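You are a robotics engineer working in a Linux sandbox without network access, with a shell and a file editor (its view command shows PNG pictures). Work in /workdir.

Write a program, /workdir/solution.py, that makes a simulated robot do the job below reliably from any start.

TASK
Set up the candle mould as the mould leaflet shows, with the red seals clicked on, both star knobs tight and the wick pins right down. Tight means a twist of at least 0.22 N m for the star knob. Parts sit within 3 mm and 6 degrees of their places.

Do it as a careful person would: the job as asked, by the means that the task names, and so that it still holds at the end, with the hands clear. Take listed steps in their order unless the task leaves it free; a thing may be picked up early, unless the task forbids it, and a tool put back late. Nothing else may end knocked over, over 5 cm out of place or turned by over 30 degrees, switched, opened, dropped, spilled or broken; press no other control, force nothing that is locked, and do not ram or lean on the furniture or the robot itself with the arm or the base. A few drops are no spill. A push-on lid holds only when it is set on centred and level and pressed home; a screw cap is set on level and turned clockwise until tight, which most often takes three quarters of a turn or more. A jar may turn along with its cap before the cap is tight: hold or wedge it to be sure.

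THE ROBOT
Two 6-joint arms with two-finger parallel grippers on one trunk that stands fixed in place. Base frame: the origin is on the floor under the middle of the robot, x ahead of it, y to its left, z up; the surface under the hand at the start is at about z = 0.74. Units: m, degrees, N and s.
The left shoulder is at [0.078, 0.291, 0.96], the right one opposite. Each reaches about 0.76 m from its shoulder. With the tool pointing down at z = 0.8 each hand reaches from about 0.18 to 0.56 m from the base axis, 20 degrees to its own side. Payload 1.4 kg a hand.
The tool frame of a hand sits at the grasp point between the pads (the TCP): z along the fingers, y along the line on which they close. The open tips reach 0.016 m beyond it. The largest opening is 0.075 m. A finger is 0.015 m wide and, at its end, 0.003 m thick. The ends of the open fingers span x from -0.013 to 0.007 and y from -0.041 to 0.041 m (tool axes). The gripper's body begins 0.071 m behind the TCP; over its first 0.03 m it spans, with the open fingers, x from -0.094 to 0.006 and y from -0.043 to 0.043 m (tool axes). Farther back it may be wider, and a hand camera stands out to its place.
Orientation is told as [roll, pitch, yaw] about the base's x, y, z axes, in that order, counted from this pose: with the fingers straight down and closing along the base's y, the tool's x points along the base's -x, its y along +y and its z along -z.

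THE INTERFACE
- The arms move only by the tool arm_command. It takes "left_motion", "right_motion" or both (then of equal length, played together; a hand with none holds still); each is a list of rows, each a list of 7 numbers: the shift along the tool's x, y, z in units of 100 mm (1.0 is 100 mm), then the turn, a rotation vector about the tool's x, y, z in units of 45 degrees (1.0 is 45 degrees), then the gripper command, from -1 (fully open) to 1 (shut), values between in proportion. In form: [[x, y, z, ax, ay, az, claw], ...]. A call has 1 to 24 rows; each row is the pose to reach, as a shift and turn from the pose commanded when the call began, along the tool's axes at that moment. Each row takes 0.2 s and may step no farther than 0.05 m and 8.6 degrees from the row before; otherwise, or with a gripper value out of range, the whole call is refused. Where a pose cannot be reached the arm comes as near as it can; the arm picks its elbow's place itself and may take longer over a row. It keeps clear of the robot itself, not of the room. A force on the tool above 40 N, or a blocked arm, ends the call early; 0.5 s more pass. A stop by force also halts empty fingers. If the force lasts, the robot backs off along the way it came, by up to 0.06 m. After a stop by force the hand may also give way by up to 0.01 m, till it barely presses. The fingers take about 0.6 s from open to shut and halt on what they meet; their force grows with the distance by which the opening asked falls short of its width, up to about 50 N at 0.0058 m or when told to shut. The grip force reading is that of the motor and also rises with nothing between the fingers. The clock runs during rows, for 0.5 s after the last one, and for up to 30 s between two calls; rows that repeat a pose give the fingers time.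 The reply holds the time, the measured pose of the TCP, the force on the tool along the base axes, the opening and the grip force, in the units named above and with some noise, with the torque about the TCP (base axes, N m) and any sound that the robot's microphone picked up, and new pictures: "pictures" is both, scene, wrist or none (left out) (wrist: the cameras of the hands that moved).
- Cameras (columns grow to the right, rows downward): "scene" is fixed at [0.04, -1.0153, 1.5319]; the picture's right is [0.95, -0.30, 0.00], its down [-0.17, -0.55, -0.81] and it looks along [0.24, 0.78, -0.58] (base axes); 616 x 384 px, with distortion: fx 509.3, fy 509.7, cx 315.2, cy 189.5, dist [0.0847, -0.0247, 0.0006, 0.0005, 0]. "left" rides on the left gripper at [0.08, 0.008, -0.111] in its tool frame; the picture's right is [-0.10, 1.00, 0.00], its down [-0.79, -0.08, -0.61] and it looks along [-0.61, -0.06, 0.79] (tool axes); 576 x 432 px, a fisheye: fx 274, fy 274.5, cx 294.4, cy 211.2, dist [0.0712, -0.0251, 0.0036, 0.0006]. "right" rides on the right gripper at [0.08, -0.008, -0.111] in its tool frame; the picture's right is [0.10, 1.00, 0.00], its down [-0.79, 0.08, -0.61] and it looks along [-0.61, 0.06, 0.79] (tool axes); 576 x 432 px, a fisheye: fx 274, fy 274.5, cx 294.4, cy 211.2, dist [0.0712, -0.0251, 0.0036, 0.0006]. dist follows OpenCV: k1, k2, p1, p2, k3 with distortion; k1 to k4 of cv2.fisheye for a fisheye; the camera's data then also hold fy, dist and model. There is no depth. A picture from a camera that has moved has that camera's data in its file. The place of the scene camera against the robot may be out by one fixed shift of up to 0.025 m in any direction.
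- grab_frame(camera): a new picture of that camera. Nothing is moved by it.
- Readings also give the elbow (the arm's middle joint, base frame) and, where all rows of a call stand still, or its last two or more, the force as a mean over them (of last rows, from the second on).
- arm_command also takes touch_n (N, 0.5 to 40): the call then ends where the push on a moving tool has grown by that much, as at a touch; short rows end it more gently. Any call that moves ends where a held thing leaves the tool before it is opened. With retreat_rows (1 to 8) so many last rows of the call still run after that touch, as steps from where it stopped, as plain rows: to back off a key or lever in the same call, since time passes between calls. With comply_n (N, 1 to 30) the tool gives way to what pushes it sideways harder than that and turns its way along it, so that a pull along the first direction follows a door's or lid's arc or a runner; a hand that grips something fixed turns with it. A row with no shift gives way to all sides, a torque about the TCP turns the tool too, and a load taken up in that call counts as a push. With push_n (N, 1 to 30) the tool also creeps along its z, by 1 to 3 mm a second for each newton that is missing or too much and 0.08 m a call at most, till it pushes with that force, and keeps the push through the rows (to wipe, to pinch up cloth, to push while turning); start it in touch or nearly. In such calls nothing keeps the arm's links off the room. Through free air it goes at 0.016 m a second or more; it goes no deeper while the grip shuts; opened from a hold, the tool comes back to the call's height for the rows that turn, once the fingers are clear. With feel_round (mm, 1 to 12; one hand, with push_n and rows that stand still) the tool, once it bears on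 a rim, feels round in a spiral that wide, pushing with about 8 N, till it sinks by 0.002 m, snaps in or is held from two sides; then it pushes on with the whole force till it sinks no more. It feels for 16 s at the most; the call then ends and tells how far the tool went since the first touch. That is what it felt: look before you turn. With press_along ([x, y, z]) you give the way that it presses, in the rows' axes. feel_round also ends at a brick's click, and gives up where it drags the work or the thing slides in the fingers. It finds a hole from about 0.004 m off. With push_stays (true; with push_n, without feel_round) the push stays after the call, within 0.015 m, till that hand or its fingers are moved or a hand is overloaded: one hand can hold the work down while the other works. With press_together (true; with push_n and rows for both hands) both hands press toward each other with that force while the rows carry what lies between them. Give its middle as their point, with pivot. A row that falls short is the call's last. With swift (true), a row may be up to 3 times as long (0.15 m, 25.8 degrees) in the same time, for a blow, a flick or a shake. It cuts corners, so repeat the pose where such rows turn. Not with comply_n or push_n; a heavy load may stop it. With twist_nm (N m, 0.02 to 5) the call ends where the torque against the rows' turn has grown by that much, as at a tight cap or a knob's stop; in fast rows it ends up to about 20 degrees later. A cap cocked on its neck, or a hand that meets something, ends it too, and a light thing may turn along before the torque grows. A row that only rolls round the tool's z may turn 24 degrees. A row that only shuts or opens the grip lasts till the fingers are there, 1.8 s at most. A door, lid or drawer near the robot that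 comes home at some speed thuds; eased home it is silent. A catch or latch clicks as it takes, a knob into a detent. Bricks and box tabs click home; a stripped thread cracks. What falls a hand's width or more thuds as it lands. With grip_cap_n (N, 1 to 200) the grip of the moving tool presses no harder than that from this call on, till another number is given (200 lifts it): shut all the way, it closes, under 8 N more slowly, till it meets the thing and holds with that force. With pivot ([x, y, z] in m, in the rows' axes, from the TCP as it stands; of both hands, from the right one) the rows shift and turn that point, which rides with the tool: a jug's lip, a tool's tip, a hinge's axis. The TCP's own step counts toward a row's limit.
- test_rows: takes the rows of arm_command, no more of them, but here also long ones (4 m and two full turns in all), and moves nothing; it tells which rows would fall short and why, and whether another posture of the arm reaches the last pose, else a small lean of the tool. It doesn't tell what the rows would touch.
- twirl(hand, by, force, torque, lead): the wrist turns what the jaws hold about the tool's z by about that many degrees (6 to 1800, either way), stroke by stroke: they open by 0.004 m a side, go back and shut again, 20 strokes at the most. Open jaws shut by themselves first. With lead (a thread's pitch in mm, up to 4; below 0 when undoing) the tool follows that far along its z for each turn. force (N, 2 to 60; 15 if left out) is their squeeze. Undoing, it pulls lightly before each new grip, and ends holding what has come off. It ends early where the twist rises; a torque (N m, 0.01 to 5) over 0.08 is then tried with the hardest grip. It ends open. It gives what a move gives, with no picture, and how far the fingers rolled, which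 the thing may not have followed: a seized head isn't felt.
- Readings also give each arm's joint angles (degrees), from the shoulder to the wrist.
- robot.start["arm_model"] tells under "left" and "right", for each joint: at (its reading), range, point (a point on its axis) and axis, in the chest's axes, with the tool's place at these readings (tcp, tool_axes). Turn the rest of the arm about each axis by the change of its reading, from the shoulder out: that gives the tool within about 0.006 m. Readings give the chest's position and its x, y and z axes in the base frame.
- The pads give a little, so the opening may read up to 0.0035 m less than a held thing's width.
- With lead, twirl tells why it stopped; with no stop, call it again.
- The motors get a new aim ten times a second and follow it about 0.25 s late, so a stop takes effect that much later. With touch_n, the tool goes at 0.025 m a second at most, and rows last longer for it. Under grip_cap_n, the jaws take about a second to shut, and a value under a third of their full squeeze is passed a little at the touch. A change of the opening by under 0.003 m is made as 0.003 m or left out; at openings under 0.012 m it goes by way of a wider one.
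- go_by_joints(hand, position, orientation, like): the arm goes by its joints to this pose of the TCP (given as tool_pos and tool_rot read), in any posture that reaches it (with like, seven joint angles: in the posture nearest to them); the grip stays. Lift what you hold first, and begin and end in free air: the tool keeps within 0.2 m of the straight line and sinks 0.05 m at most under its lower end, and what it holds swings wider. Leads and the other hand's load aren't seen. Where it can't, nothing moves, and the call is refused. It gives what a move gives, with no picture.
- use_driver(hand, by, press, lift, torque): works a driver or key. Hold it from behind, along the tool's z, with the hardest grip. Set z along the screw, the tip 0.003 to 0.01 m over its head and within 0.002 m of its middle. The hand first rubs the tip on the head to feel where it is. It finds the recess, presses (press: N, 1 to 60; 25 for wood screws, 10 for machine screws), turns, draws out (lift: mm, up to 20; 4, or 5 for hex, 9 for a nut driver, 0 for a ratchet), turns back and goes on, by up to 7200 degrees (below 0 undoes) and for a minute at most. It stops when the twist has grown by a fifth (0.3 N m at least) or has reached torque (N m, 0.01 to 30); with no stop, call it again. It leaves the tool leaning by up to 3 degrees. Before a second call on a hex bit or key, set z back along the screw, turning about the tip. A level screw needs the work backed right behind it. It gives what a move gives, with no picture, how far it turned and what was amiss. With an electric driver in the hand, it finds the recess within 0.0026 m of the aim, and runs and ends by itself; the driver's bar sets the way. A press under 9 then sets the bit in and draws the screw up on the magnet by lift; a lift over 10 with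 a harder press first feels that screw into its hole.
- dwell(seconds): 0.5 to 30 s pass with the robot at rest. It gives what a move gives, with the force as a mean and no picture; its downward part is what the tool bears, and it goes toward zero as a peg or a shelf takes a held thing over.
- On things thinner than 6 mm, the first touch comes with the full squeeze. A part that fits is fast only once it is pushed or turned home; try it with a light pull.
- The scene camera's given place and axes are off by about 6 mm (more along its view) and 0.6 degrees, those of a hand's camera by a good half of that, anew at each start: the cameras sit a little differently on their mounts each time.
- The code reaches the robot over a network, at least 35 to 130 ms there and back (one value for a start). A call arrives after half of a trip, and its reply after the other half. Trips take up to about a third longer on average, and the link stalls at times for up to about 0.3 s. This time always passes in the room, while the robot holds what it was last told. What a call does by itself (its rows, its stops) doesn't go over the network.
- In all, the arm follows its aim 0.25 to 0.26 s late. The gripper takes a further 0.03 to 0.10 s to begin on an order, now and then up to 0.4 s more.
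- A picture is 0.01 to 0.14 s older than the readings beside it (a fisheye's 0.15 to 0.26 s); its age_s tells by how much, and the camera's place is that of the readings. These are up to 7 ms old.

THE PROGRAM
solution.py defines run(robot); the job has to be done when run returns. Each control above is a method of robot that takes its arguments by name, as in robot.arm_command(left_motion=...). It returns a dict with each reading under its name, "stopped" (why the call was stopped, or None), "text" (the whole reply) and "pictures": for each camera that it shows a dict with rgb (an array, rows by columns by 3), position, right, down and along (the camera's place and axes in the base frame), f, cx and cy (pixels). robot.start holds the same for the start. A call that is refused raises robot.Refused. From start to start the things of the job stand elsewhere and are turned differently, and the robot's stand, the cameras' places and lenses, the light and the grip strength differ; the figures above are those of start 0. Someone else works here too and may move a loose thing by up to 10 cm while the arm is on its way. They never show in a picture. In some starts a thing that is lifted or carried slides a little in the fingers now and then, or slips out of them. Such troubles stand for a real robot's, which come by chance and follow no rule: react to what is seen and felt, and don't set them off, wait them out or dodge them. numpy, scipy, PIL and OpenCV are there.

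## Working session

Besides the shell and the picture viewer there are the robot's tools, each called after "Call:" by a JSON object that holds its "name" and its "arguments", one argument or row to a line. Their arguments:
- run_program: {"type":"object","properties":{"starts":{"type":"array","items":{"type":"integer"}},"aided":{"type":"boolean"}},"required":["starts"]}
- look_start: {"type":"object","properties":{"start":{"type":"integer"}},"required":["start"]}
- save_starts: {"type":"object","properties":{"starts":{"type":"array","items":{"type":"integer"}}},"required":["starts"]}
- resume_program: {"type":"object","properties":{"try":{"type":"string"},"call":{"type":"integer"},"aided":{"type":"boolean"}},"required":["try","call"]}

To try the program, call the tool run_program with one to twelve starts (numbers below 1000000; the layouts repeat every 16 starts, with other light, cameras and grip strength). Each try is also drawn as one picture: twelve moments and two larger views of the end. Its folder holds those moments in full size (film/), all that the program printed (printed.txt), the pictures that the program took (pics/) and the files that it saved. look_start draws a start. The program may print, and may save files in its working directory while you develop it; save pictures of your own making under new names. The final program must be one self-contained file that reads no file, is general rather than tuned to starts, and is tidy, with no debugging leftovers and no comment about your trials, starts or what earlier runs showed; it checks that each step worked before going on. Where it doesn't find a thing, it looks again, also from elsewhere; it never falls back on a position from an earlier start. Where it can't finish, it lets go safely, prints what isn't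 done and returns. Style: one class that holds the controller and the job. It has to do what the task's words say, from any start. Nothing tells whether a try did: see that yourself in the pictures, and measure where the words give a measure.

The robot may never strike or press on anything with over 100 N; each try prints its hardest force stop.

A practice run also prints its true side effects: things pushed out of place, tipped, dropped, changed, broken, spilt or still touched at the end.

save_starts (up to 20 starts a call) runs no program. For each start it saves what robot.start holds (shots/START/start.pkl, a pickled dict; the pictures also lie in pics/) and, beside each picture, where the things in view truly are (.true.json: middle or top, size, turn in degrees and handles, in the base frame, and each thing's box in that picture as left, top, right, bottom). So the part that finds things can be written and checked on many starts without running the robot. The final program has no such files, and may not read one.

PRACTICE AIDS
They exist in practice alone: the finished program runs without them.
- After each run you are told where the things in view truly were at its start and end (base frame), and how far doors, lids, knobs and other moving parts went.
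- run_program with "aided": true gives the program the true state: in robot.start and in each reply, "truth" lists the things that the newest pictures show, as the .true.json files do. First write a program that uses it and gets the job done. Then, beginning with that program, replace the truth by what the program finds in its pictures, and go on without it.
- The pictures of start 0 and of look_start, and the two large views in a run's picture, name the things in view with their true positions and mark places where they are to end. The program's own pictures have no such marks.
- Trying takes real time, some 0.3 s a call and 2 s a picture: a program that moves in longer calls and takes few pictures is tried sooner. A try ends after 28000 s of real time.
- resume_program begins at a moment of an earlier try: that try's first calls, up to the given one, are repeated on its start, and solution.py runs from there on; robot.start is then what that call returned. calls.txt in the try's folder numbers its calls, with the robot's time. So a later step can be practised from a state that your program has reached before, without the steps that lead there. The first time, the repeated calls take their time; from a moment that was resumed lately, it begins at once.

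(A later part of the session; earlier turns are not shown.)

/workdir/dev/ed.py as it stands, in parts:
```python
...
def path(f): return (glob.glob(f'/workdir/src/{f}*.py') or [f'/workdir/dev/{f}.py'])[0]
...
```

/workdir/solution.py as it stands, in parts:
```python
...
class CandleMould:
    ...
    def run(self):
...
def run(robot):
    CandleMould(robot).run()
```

View /workdir/v/e114.png

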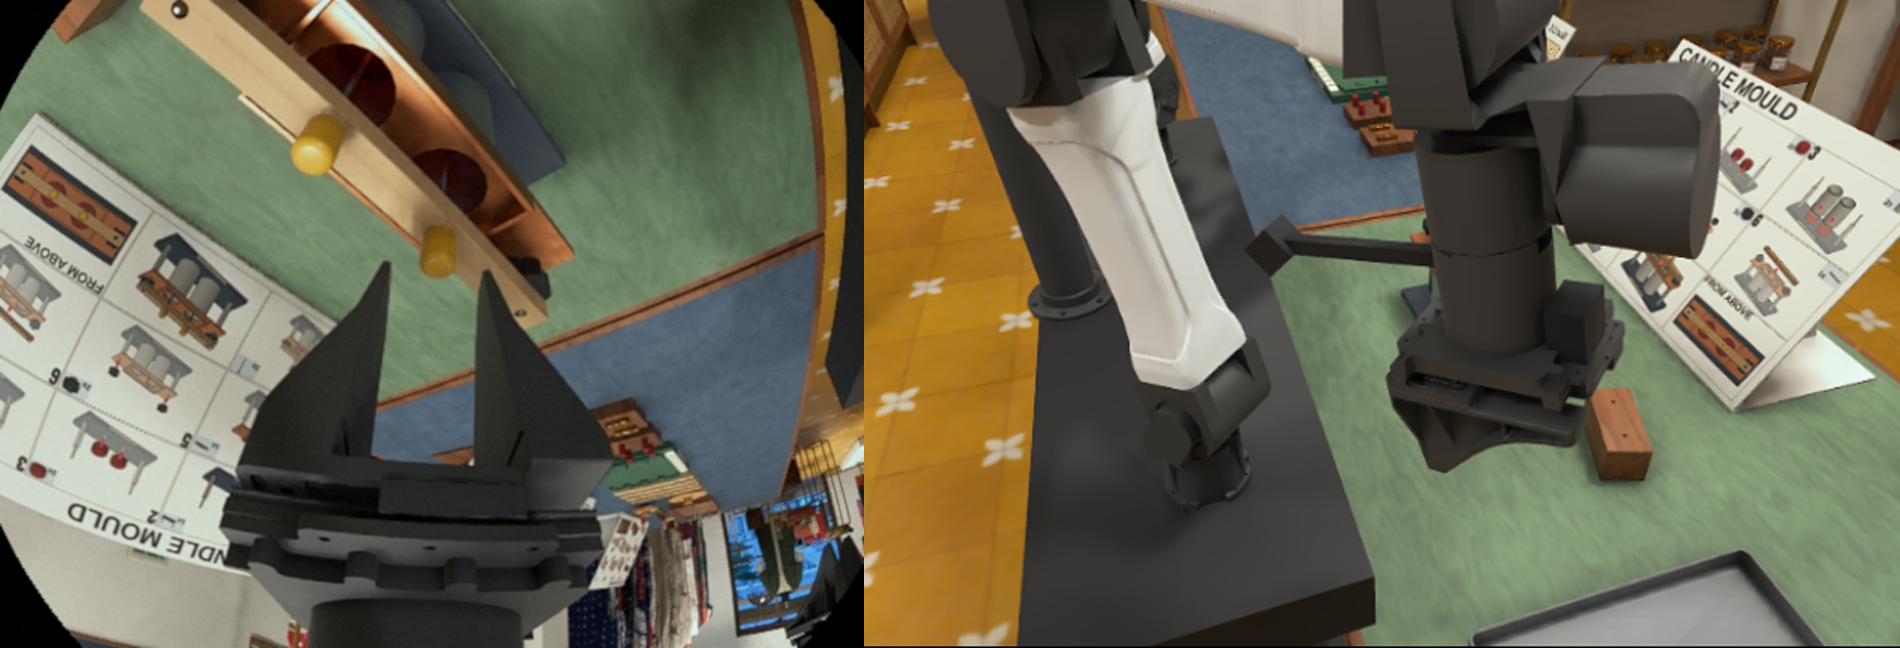

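View /workdir/v/s114.png

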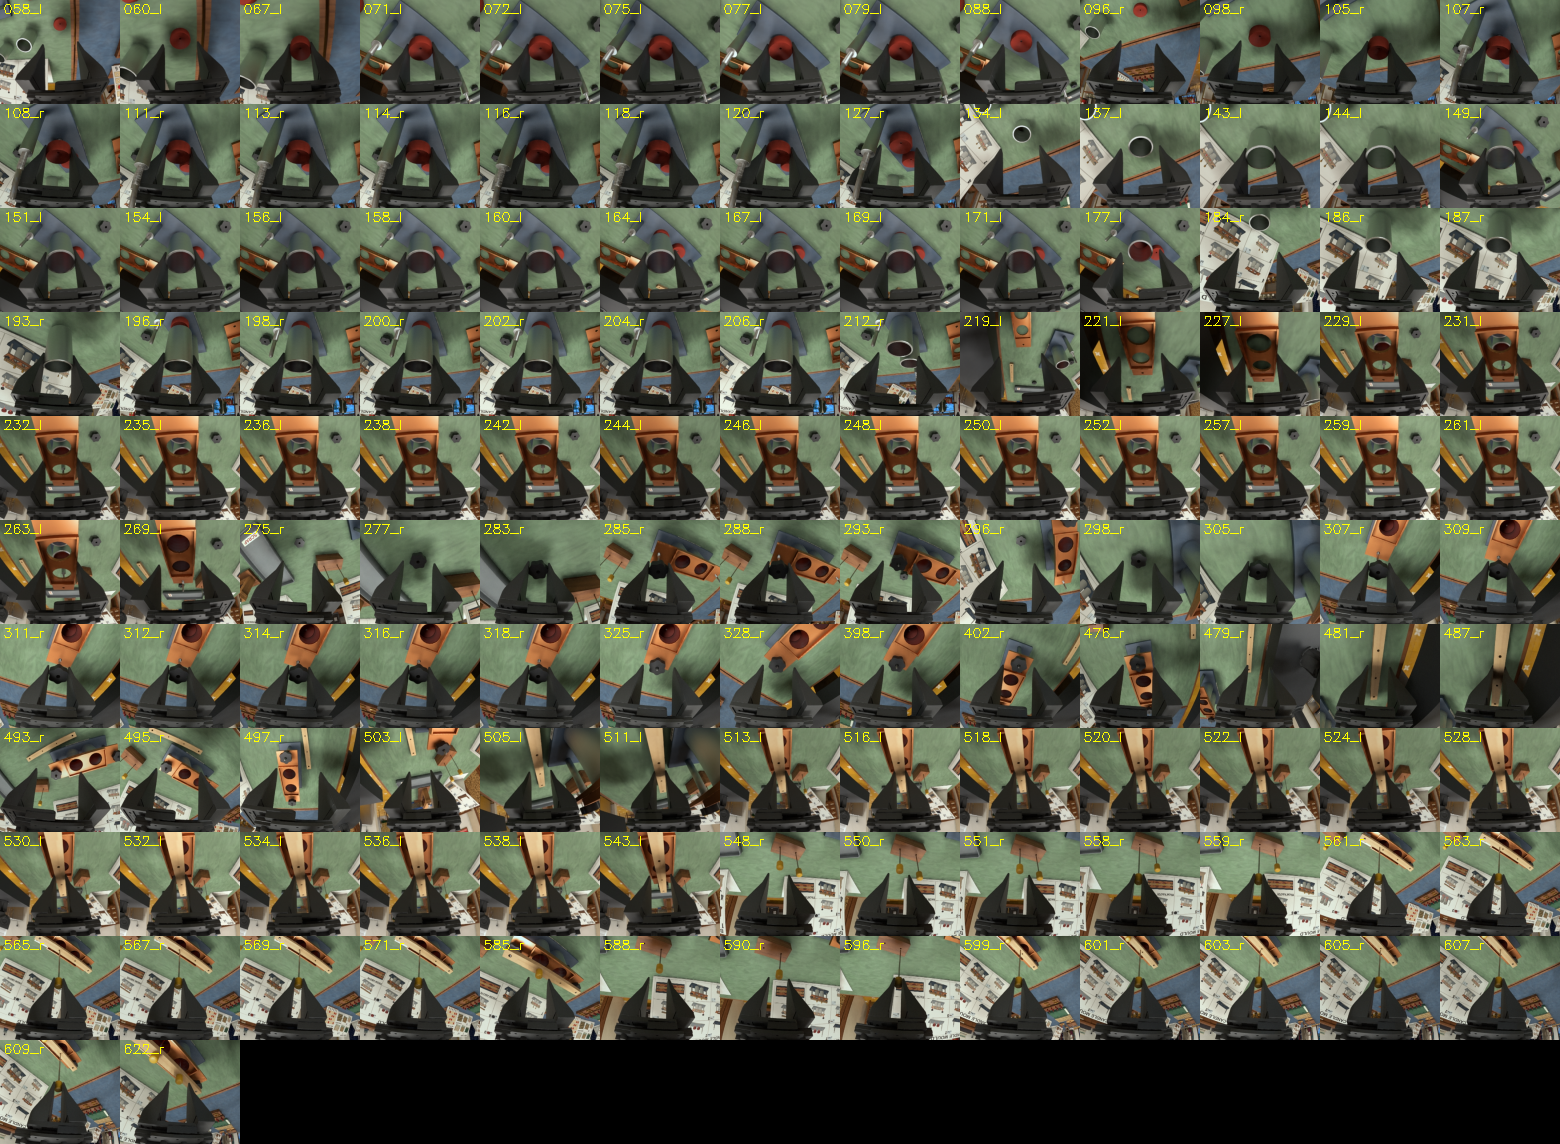

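View /workdir/v/s122.png

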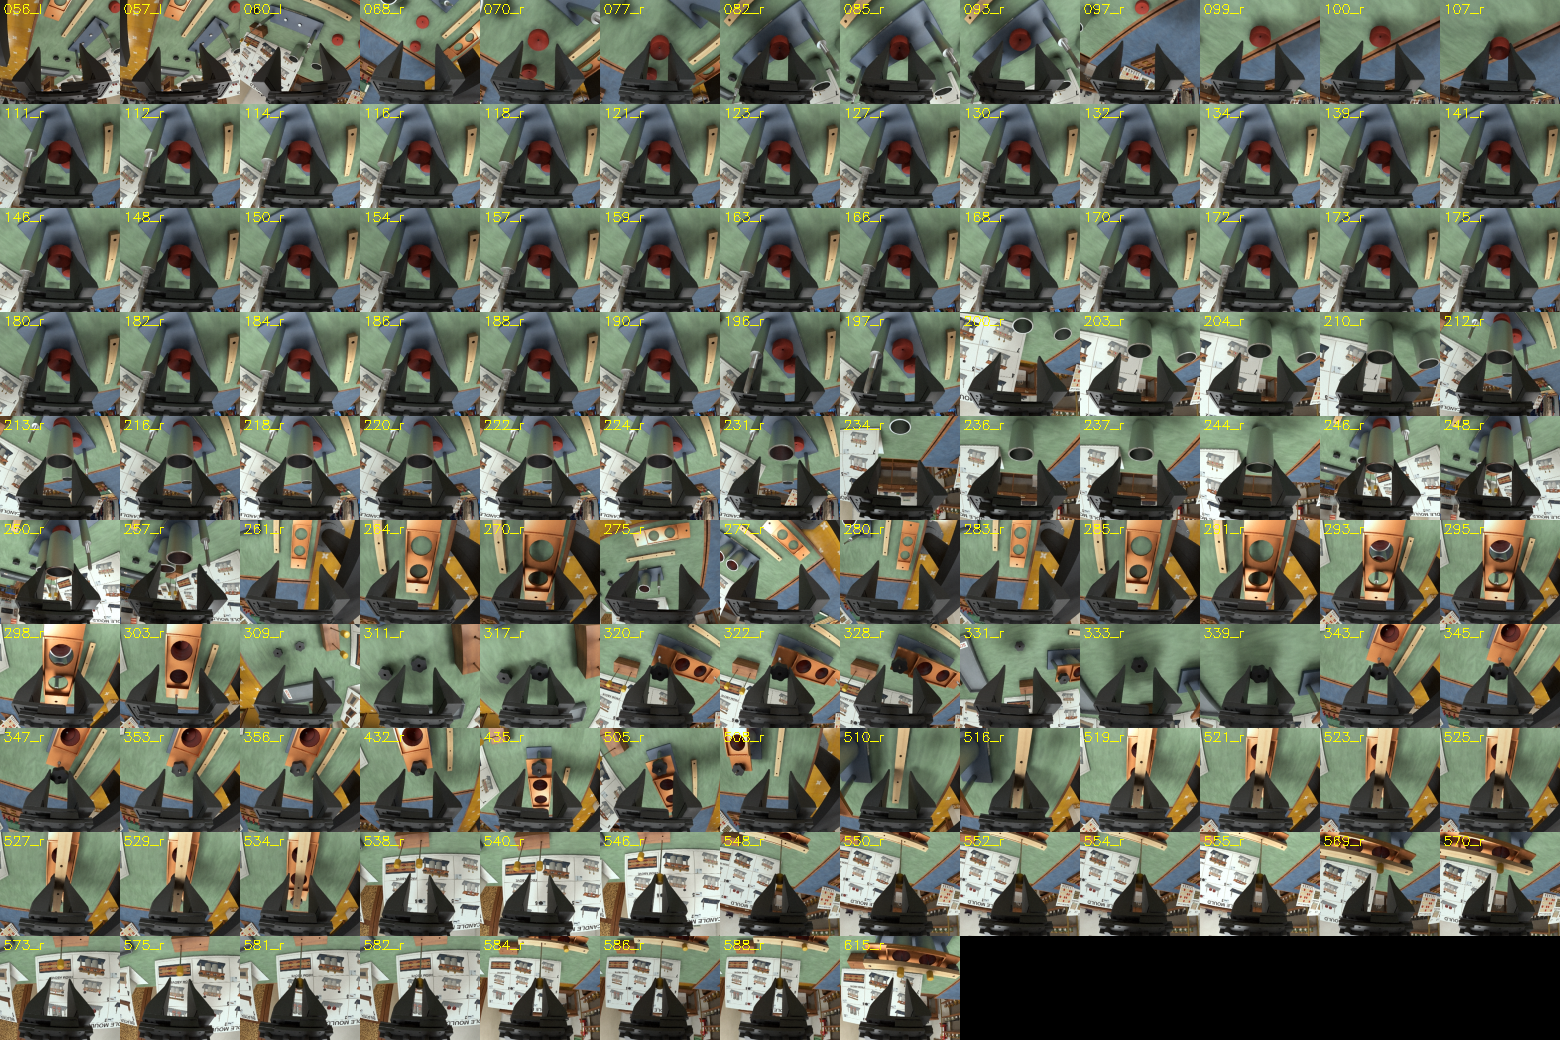

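```bash
cd /workdir; grep -v "arm_command$" runs/036_start122/calls.txt | head -5; cat > /tmp/sheet2.py <<'E'
import glob,os
import numpy as np, cv2
def tiles(run,lo,hi,w,step=1):
    fs=[f for f in sorted(glob.glob(f'runs/{run}/pics/*.png')) if 'scene' not in f and lo<=int(os.path.basename(f)[:3])<=hi][::step]
    t=[]
    for f in fs:
        im=cv2.resize(cv2.imread(f)[40:380,100:490],(w,int(w*340/390)),interpolation=cv2.INTER_AREA)
        cv2.putText(im,run[-3:]+':'+os.path.basename(f)[:3],(3,13),0,0.42,(0,255,255),1); t.append(im)
    return t
def sheet(t,out,cols):
    while len(t)%cols: t.append(t[0]*0)
    cv2.imwrite(out,np.vstack([np.hstack(t[i:i+cols]) for i in range(0,len(t),cols)]))
sheet(tiles('036_start113',56,340,120)+tiles('036_start119',56,330,120),'v/sa.png',13)
sheet(tiles('036_start115',56,270,120)+tiles('036_start117',80,160,120)+tiles('036_start121',80,160,120),'v/sb.png',13)
E
python3 /tmp/sheet2.py; md5sum solution.py runs/036_start123/solution.py runs/035_start100/solution.py
```

```text
b22eaa685806d387377909fd6bbf66ae  solution.py
b22eaa685806d387377909fd6bbf66ae  runs/036_start123/solution.py
b22eaa685806d387377909fd6bbf66ae  runs/035_start100/solution.py
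```

View /workdir/v/sa.png

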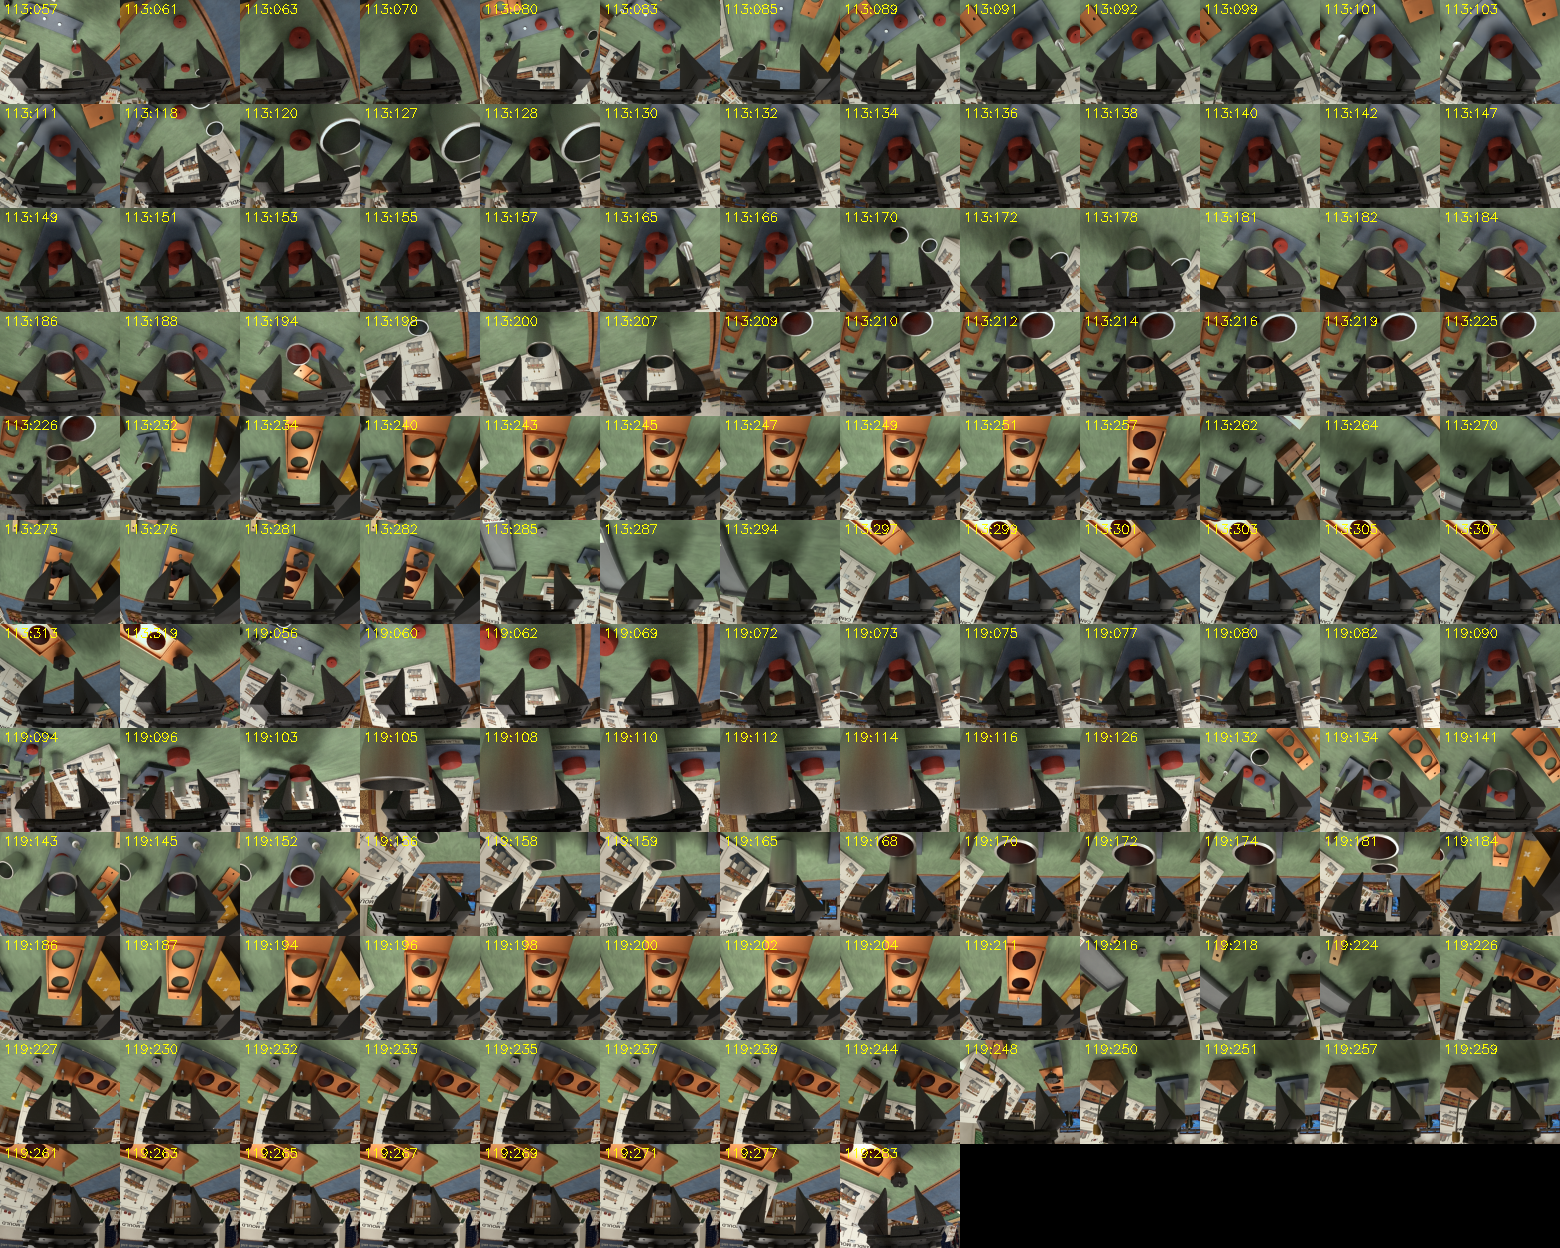

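View /workdir/v/sb.png

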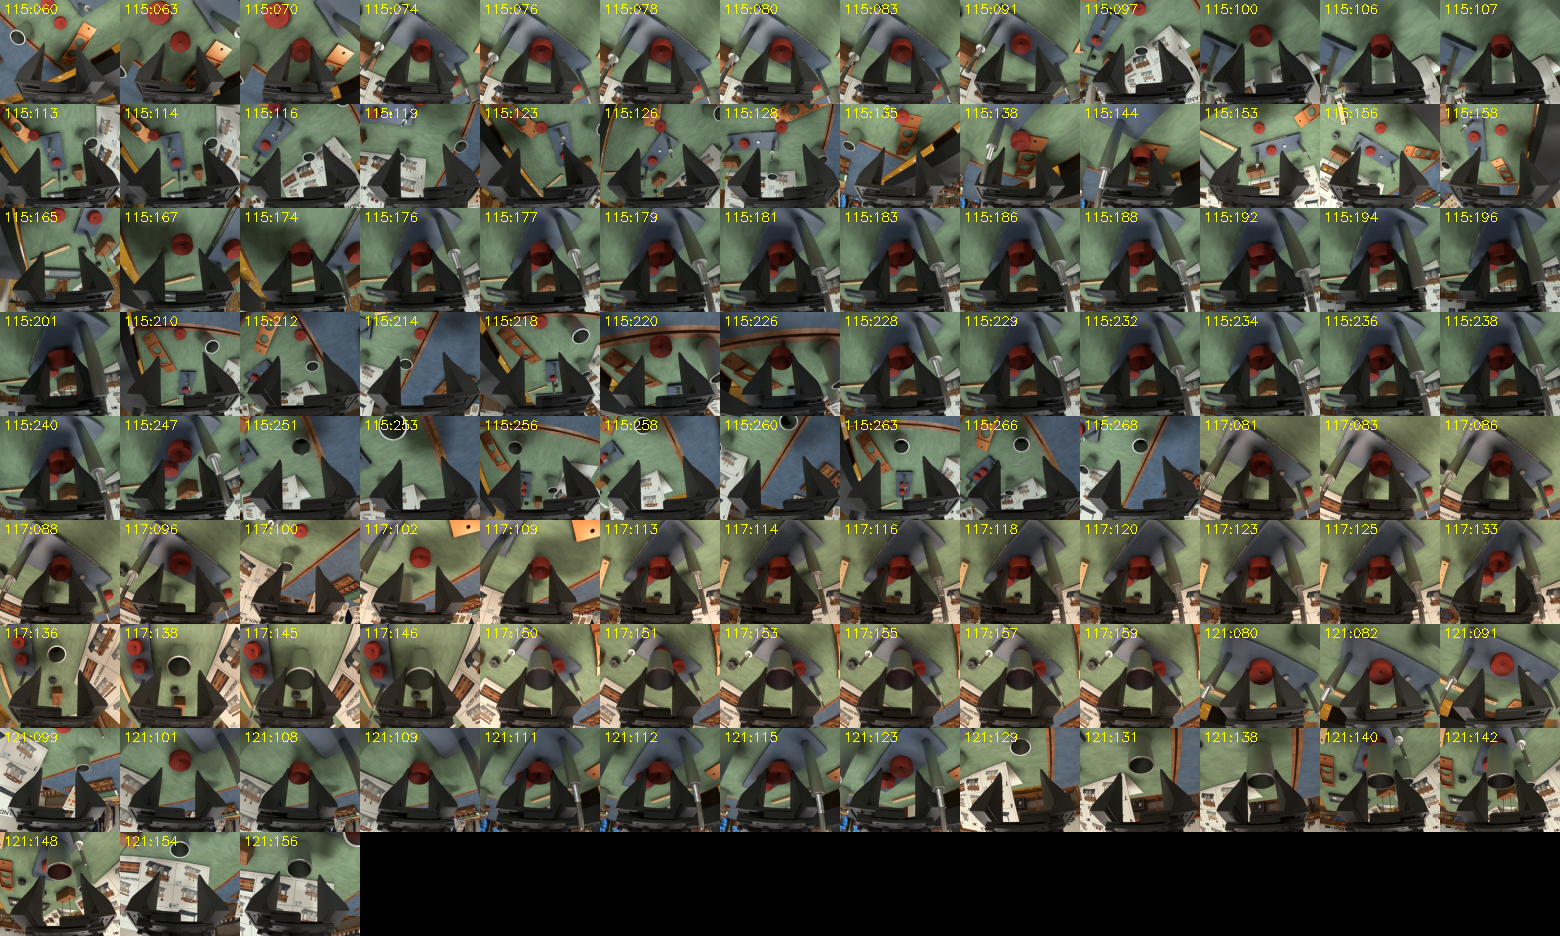

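```bash
cd /workdir; sed -i '/^sheet(tiles/d' /tmp/sheet2.py; echo "sheet(tiles('036_start119',420,999,170),'v/sc.png',9)" >> /tmp/sheet2.py; python3 /tmp/sheet2.py; echo "drops:"; grep -l "left the tool" runs/03[56]_*/printed.txt; echo "moved:"; grep -l "not where it was" runs/03[56]_*/printed.txt; echo "turned:"; grep -l "in the fingers" runs/03[56]_*/printed.txt; grep -c "is set up" runs/03[56]_*/printed.txt | grep -c ":1"
```

```text
drops:
runs/035_start107/printed.txt
runs/035_start108/printed.txt
runs/036_start113/printed.txt
runs/036_start114/printed.txt
runs/036_start115/printed.txt
runs/036_start119/printed.txt
runs/036_start122/printed.txt
moved:
runs/035_start100/printed.txt
runs/035_start102/printed.txt
runs/036_start112/printed.txt
runs/036_start115/printed.txt
turned:
runs/035_start109/printed.txt
runs/035_start110/printed.txt
runs/036_start115/printed.txt
24
```

View /workdir/v/sc.png

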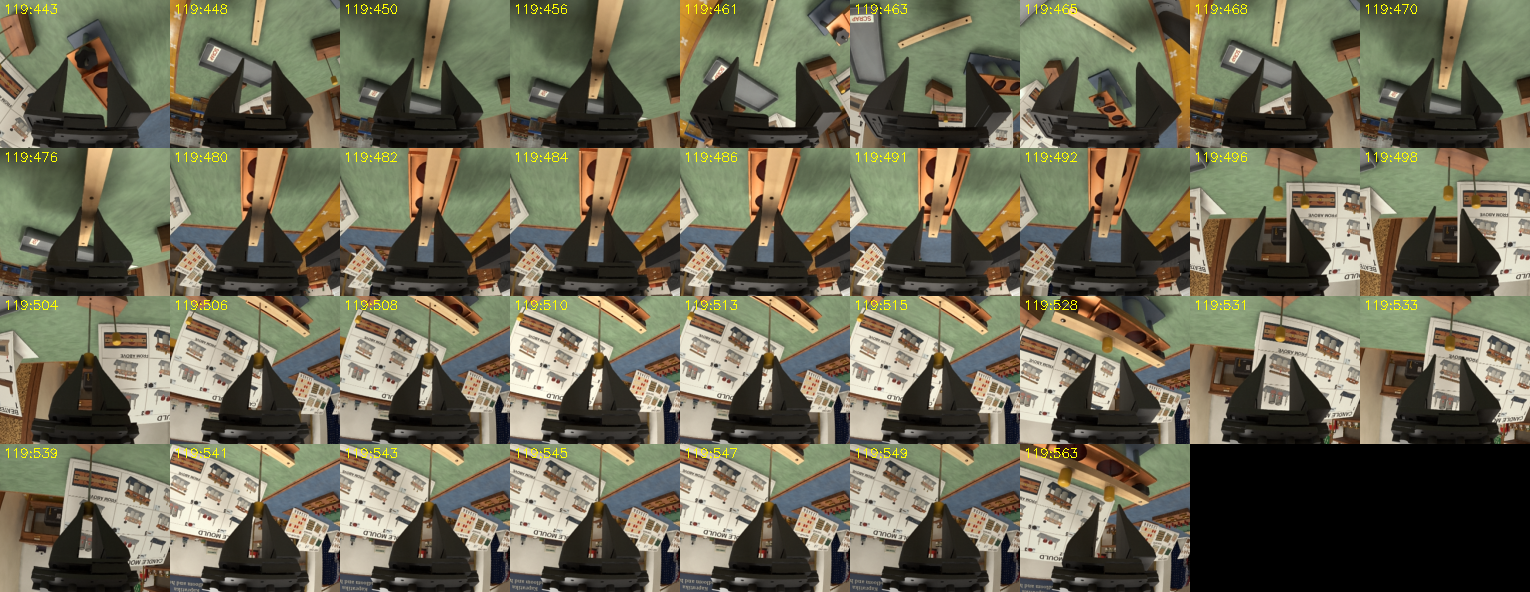

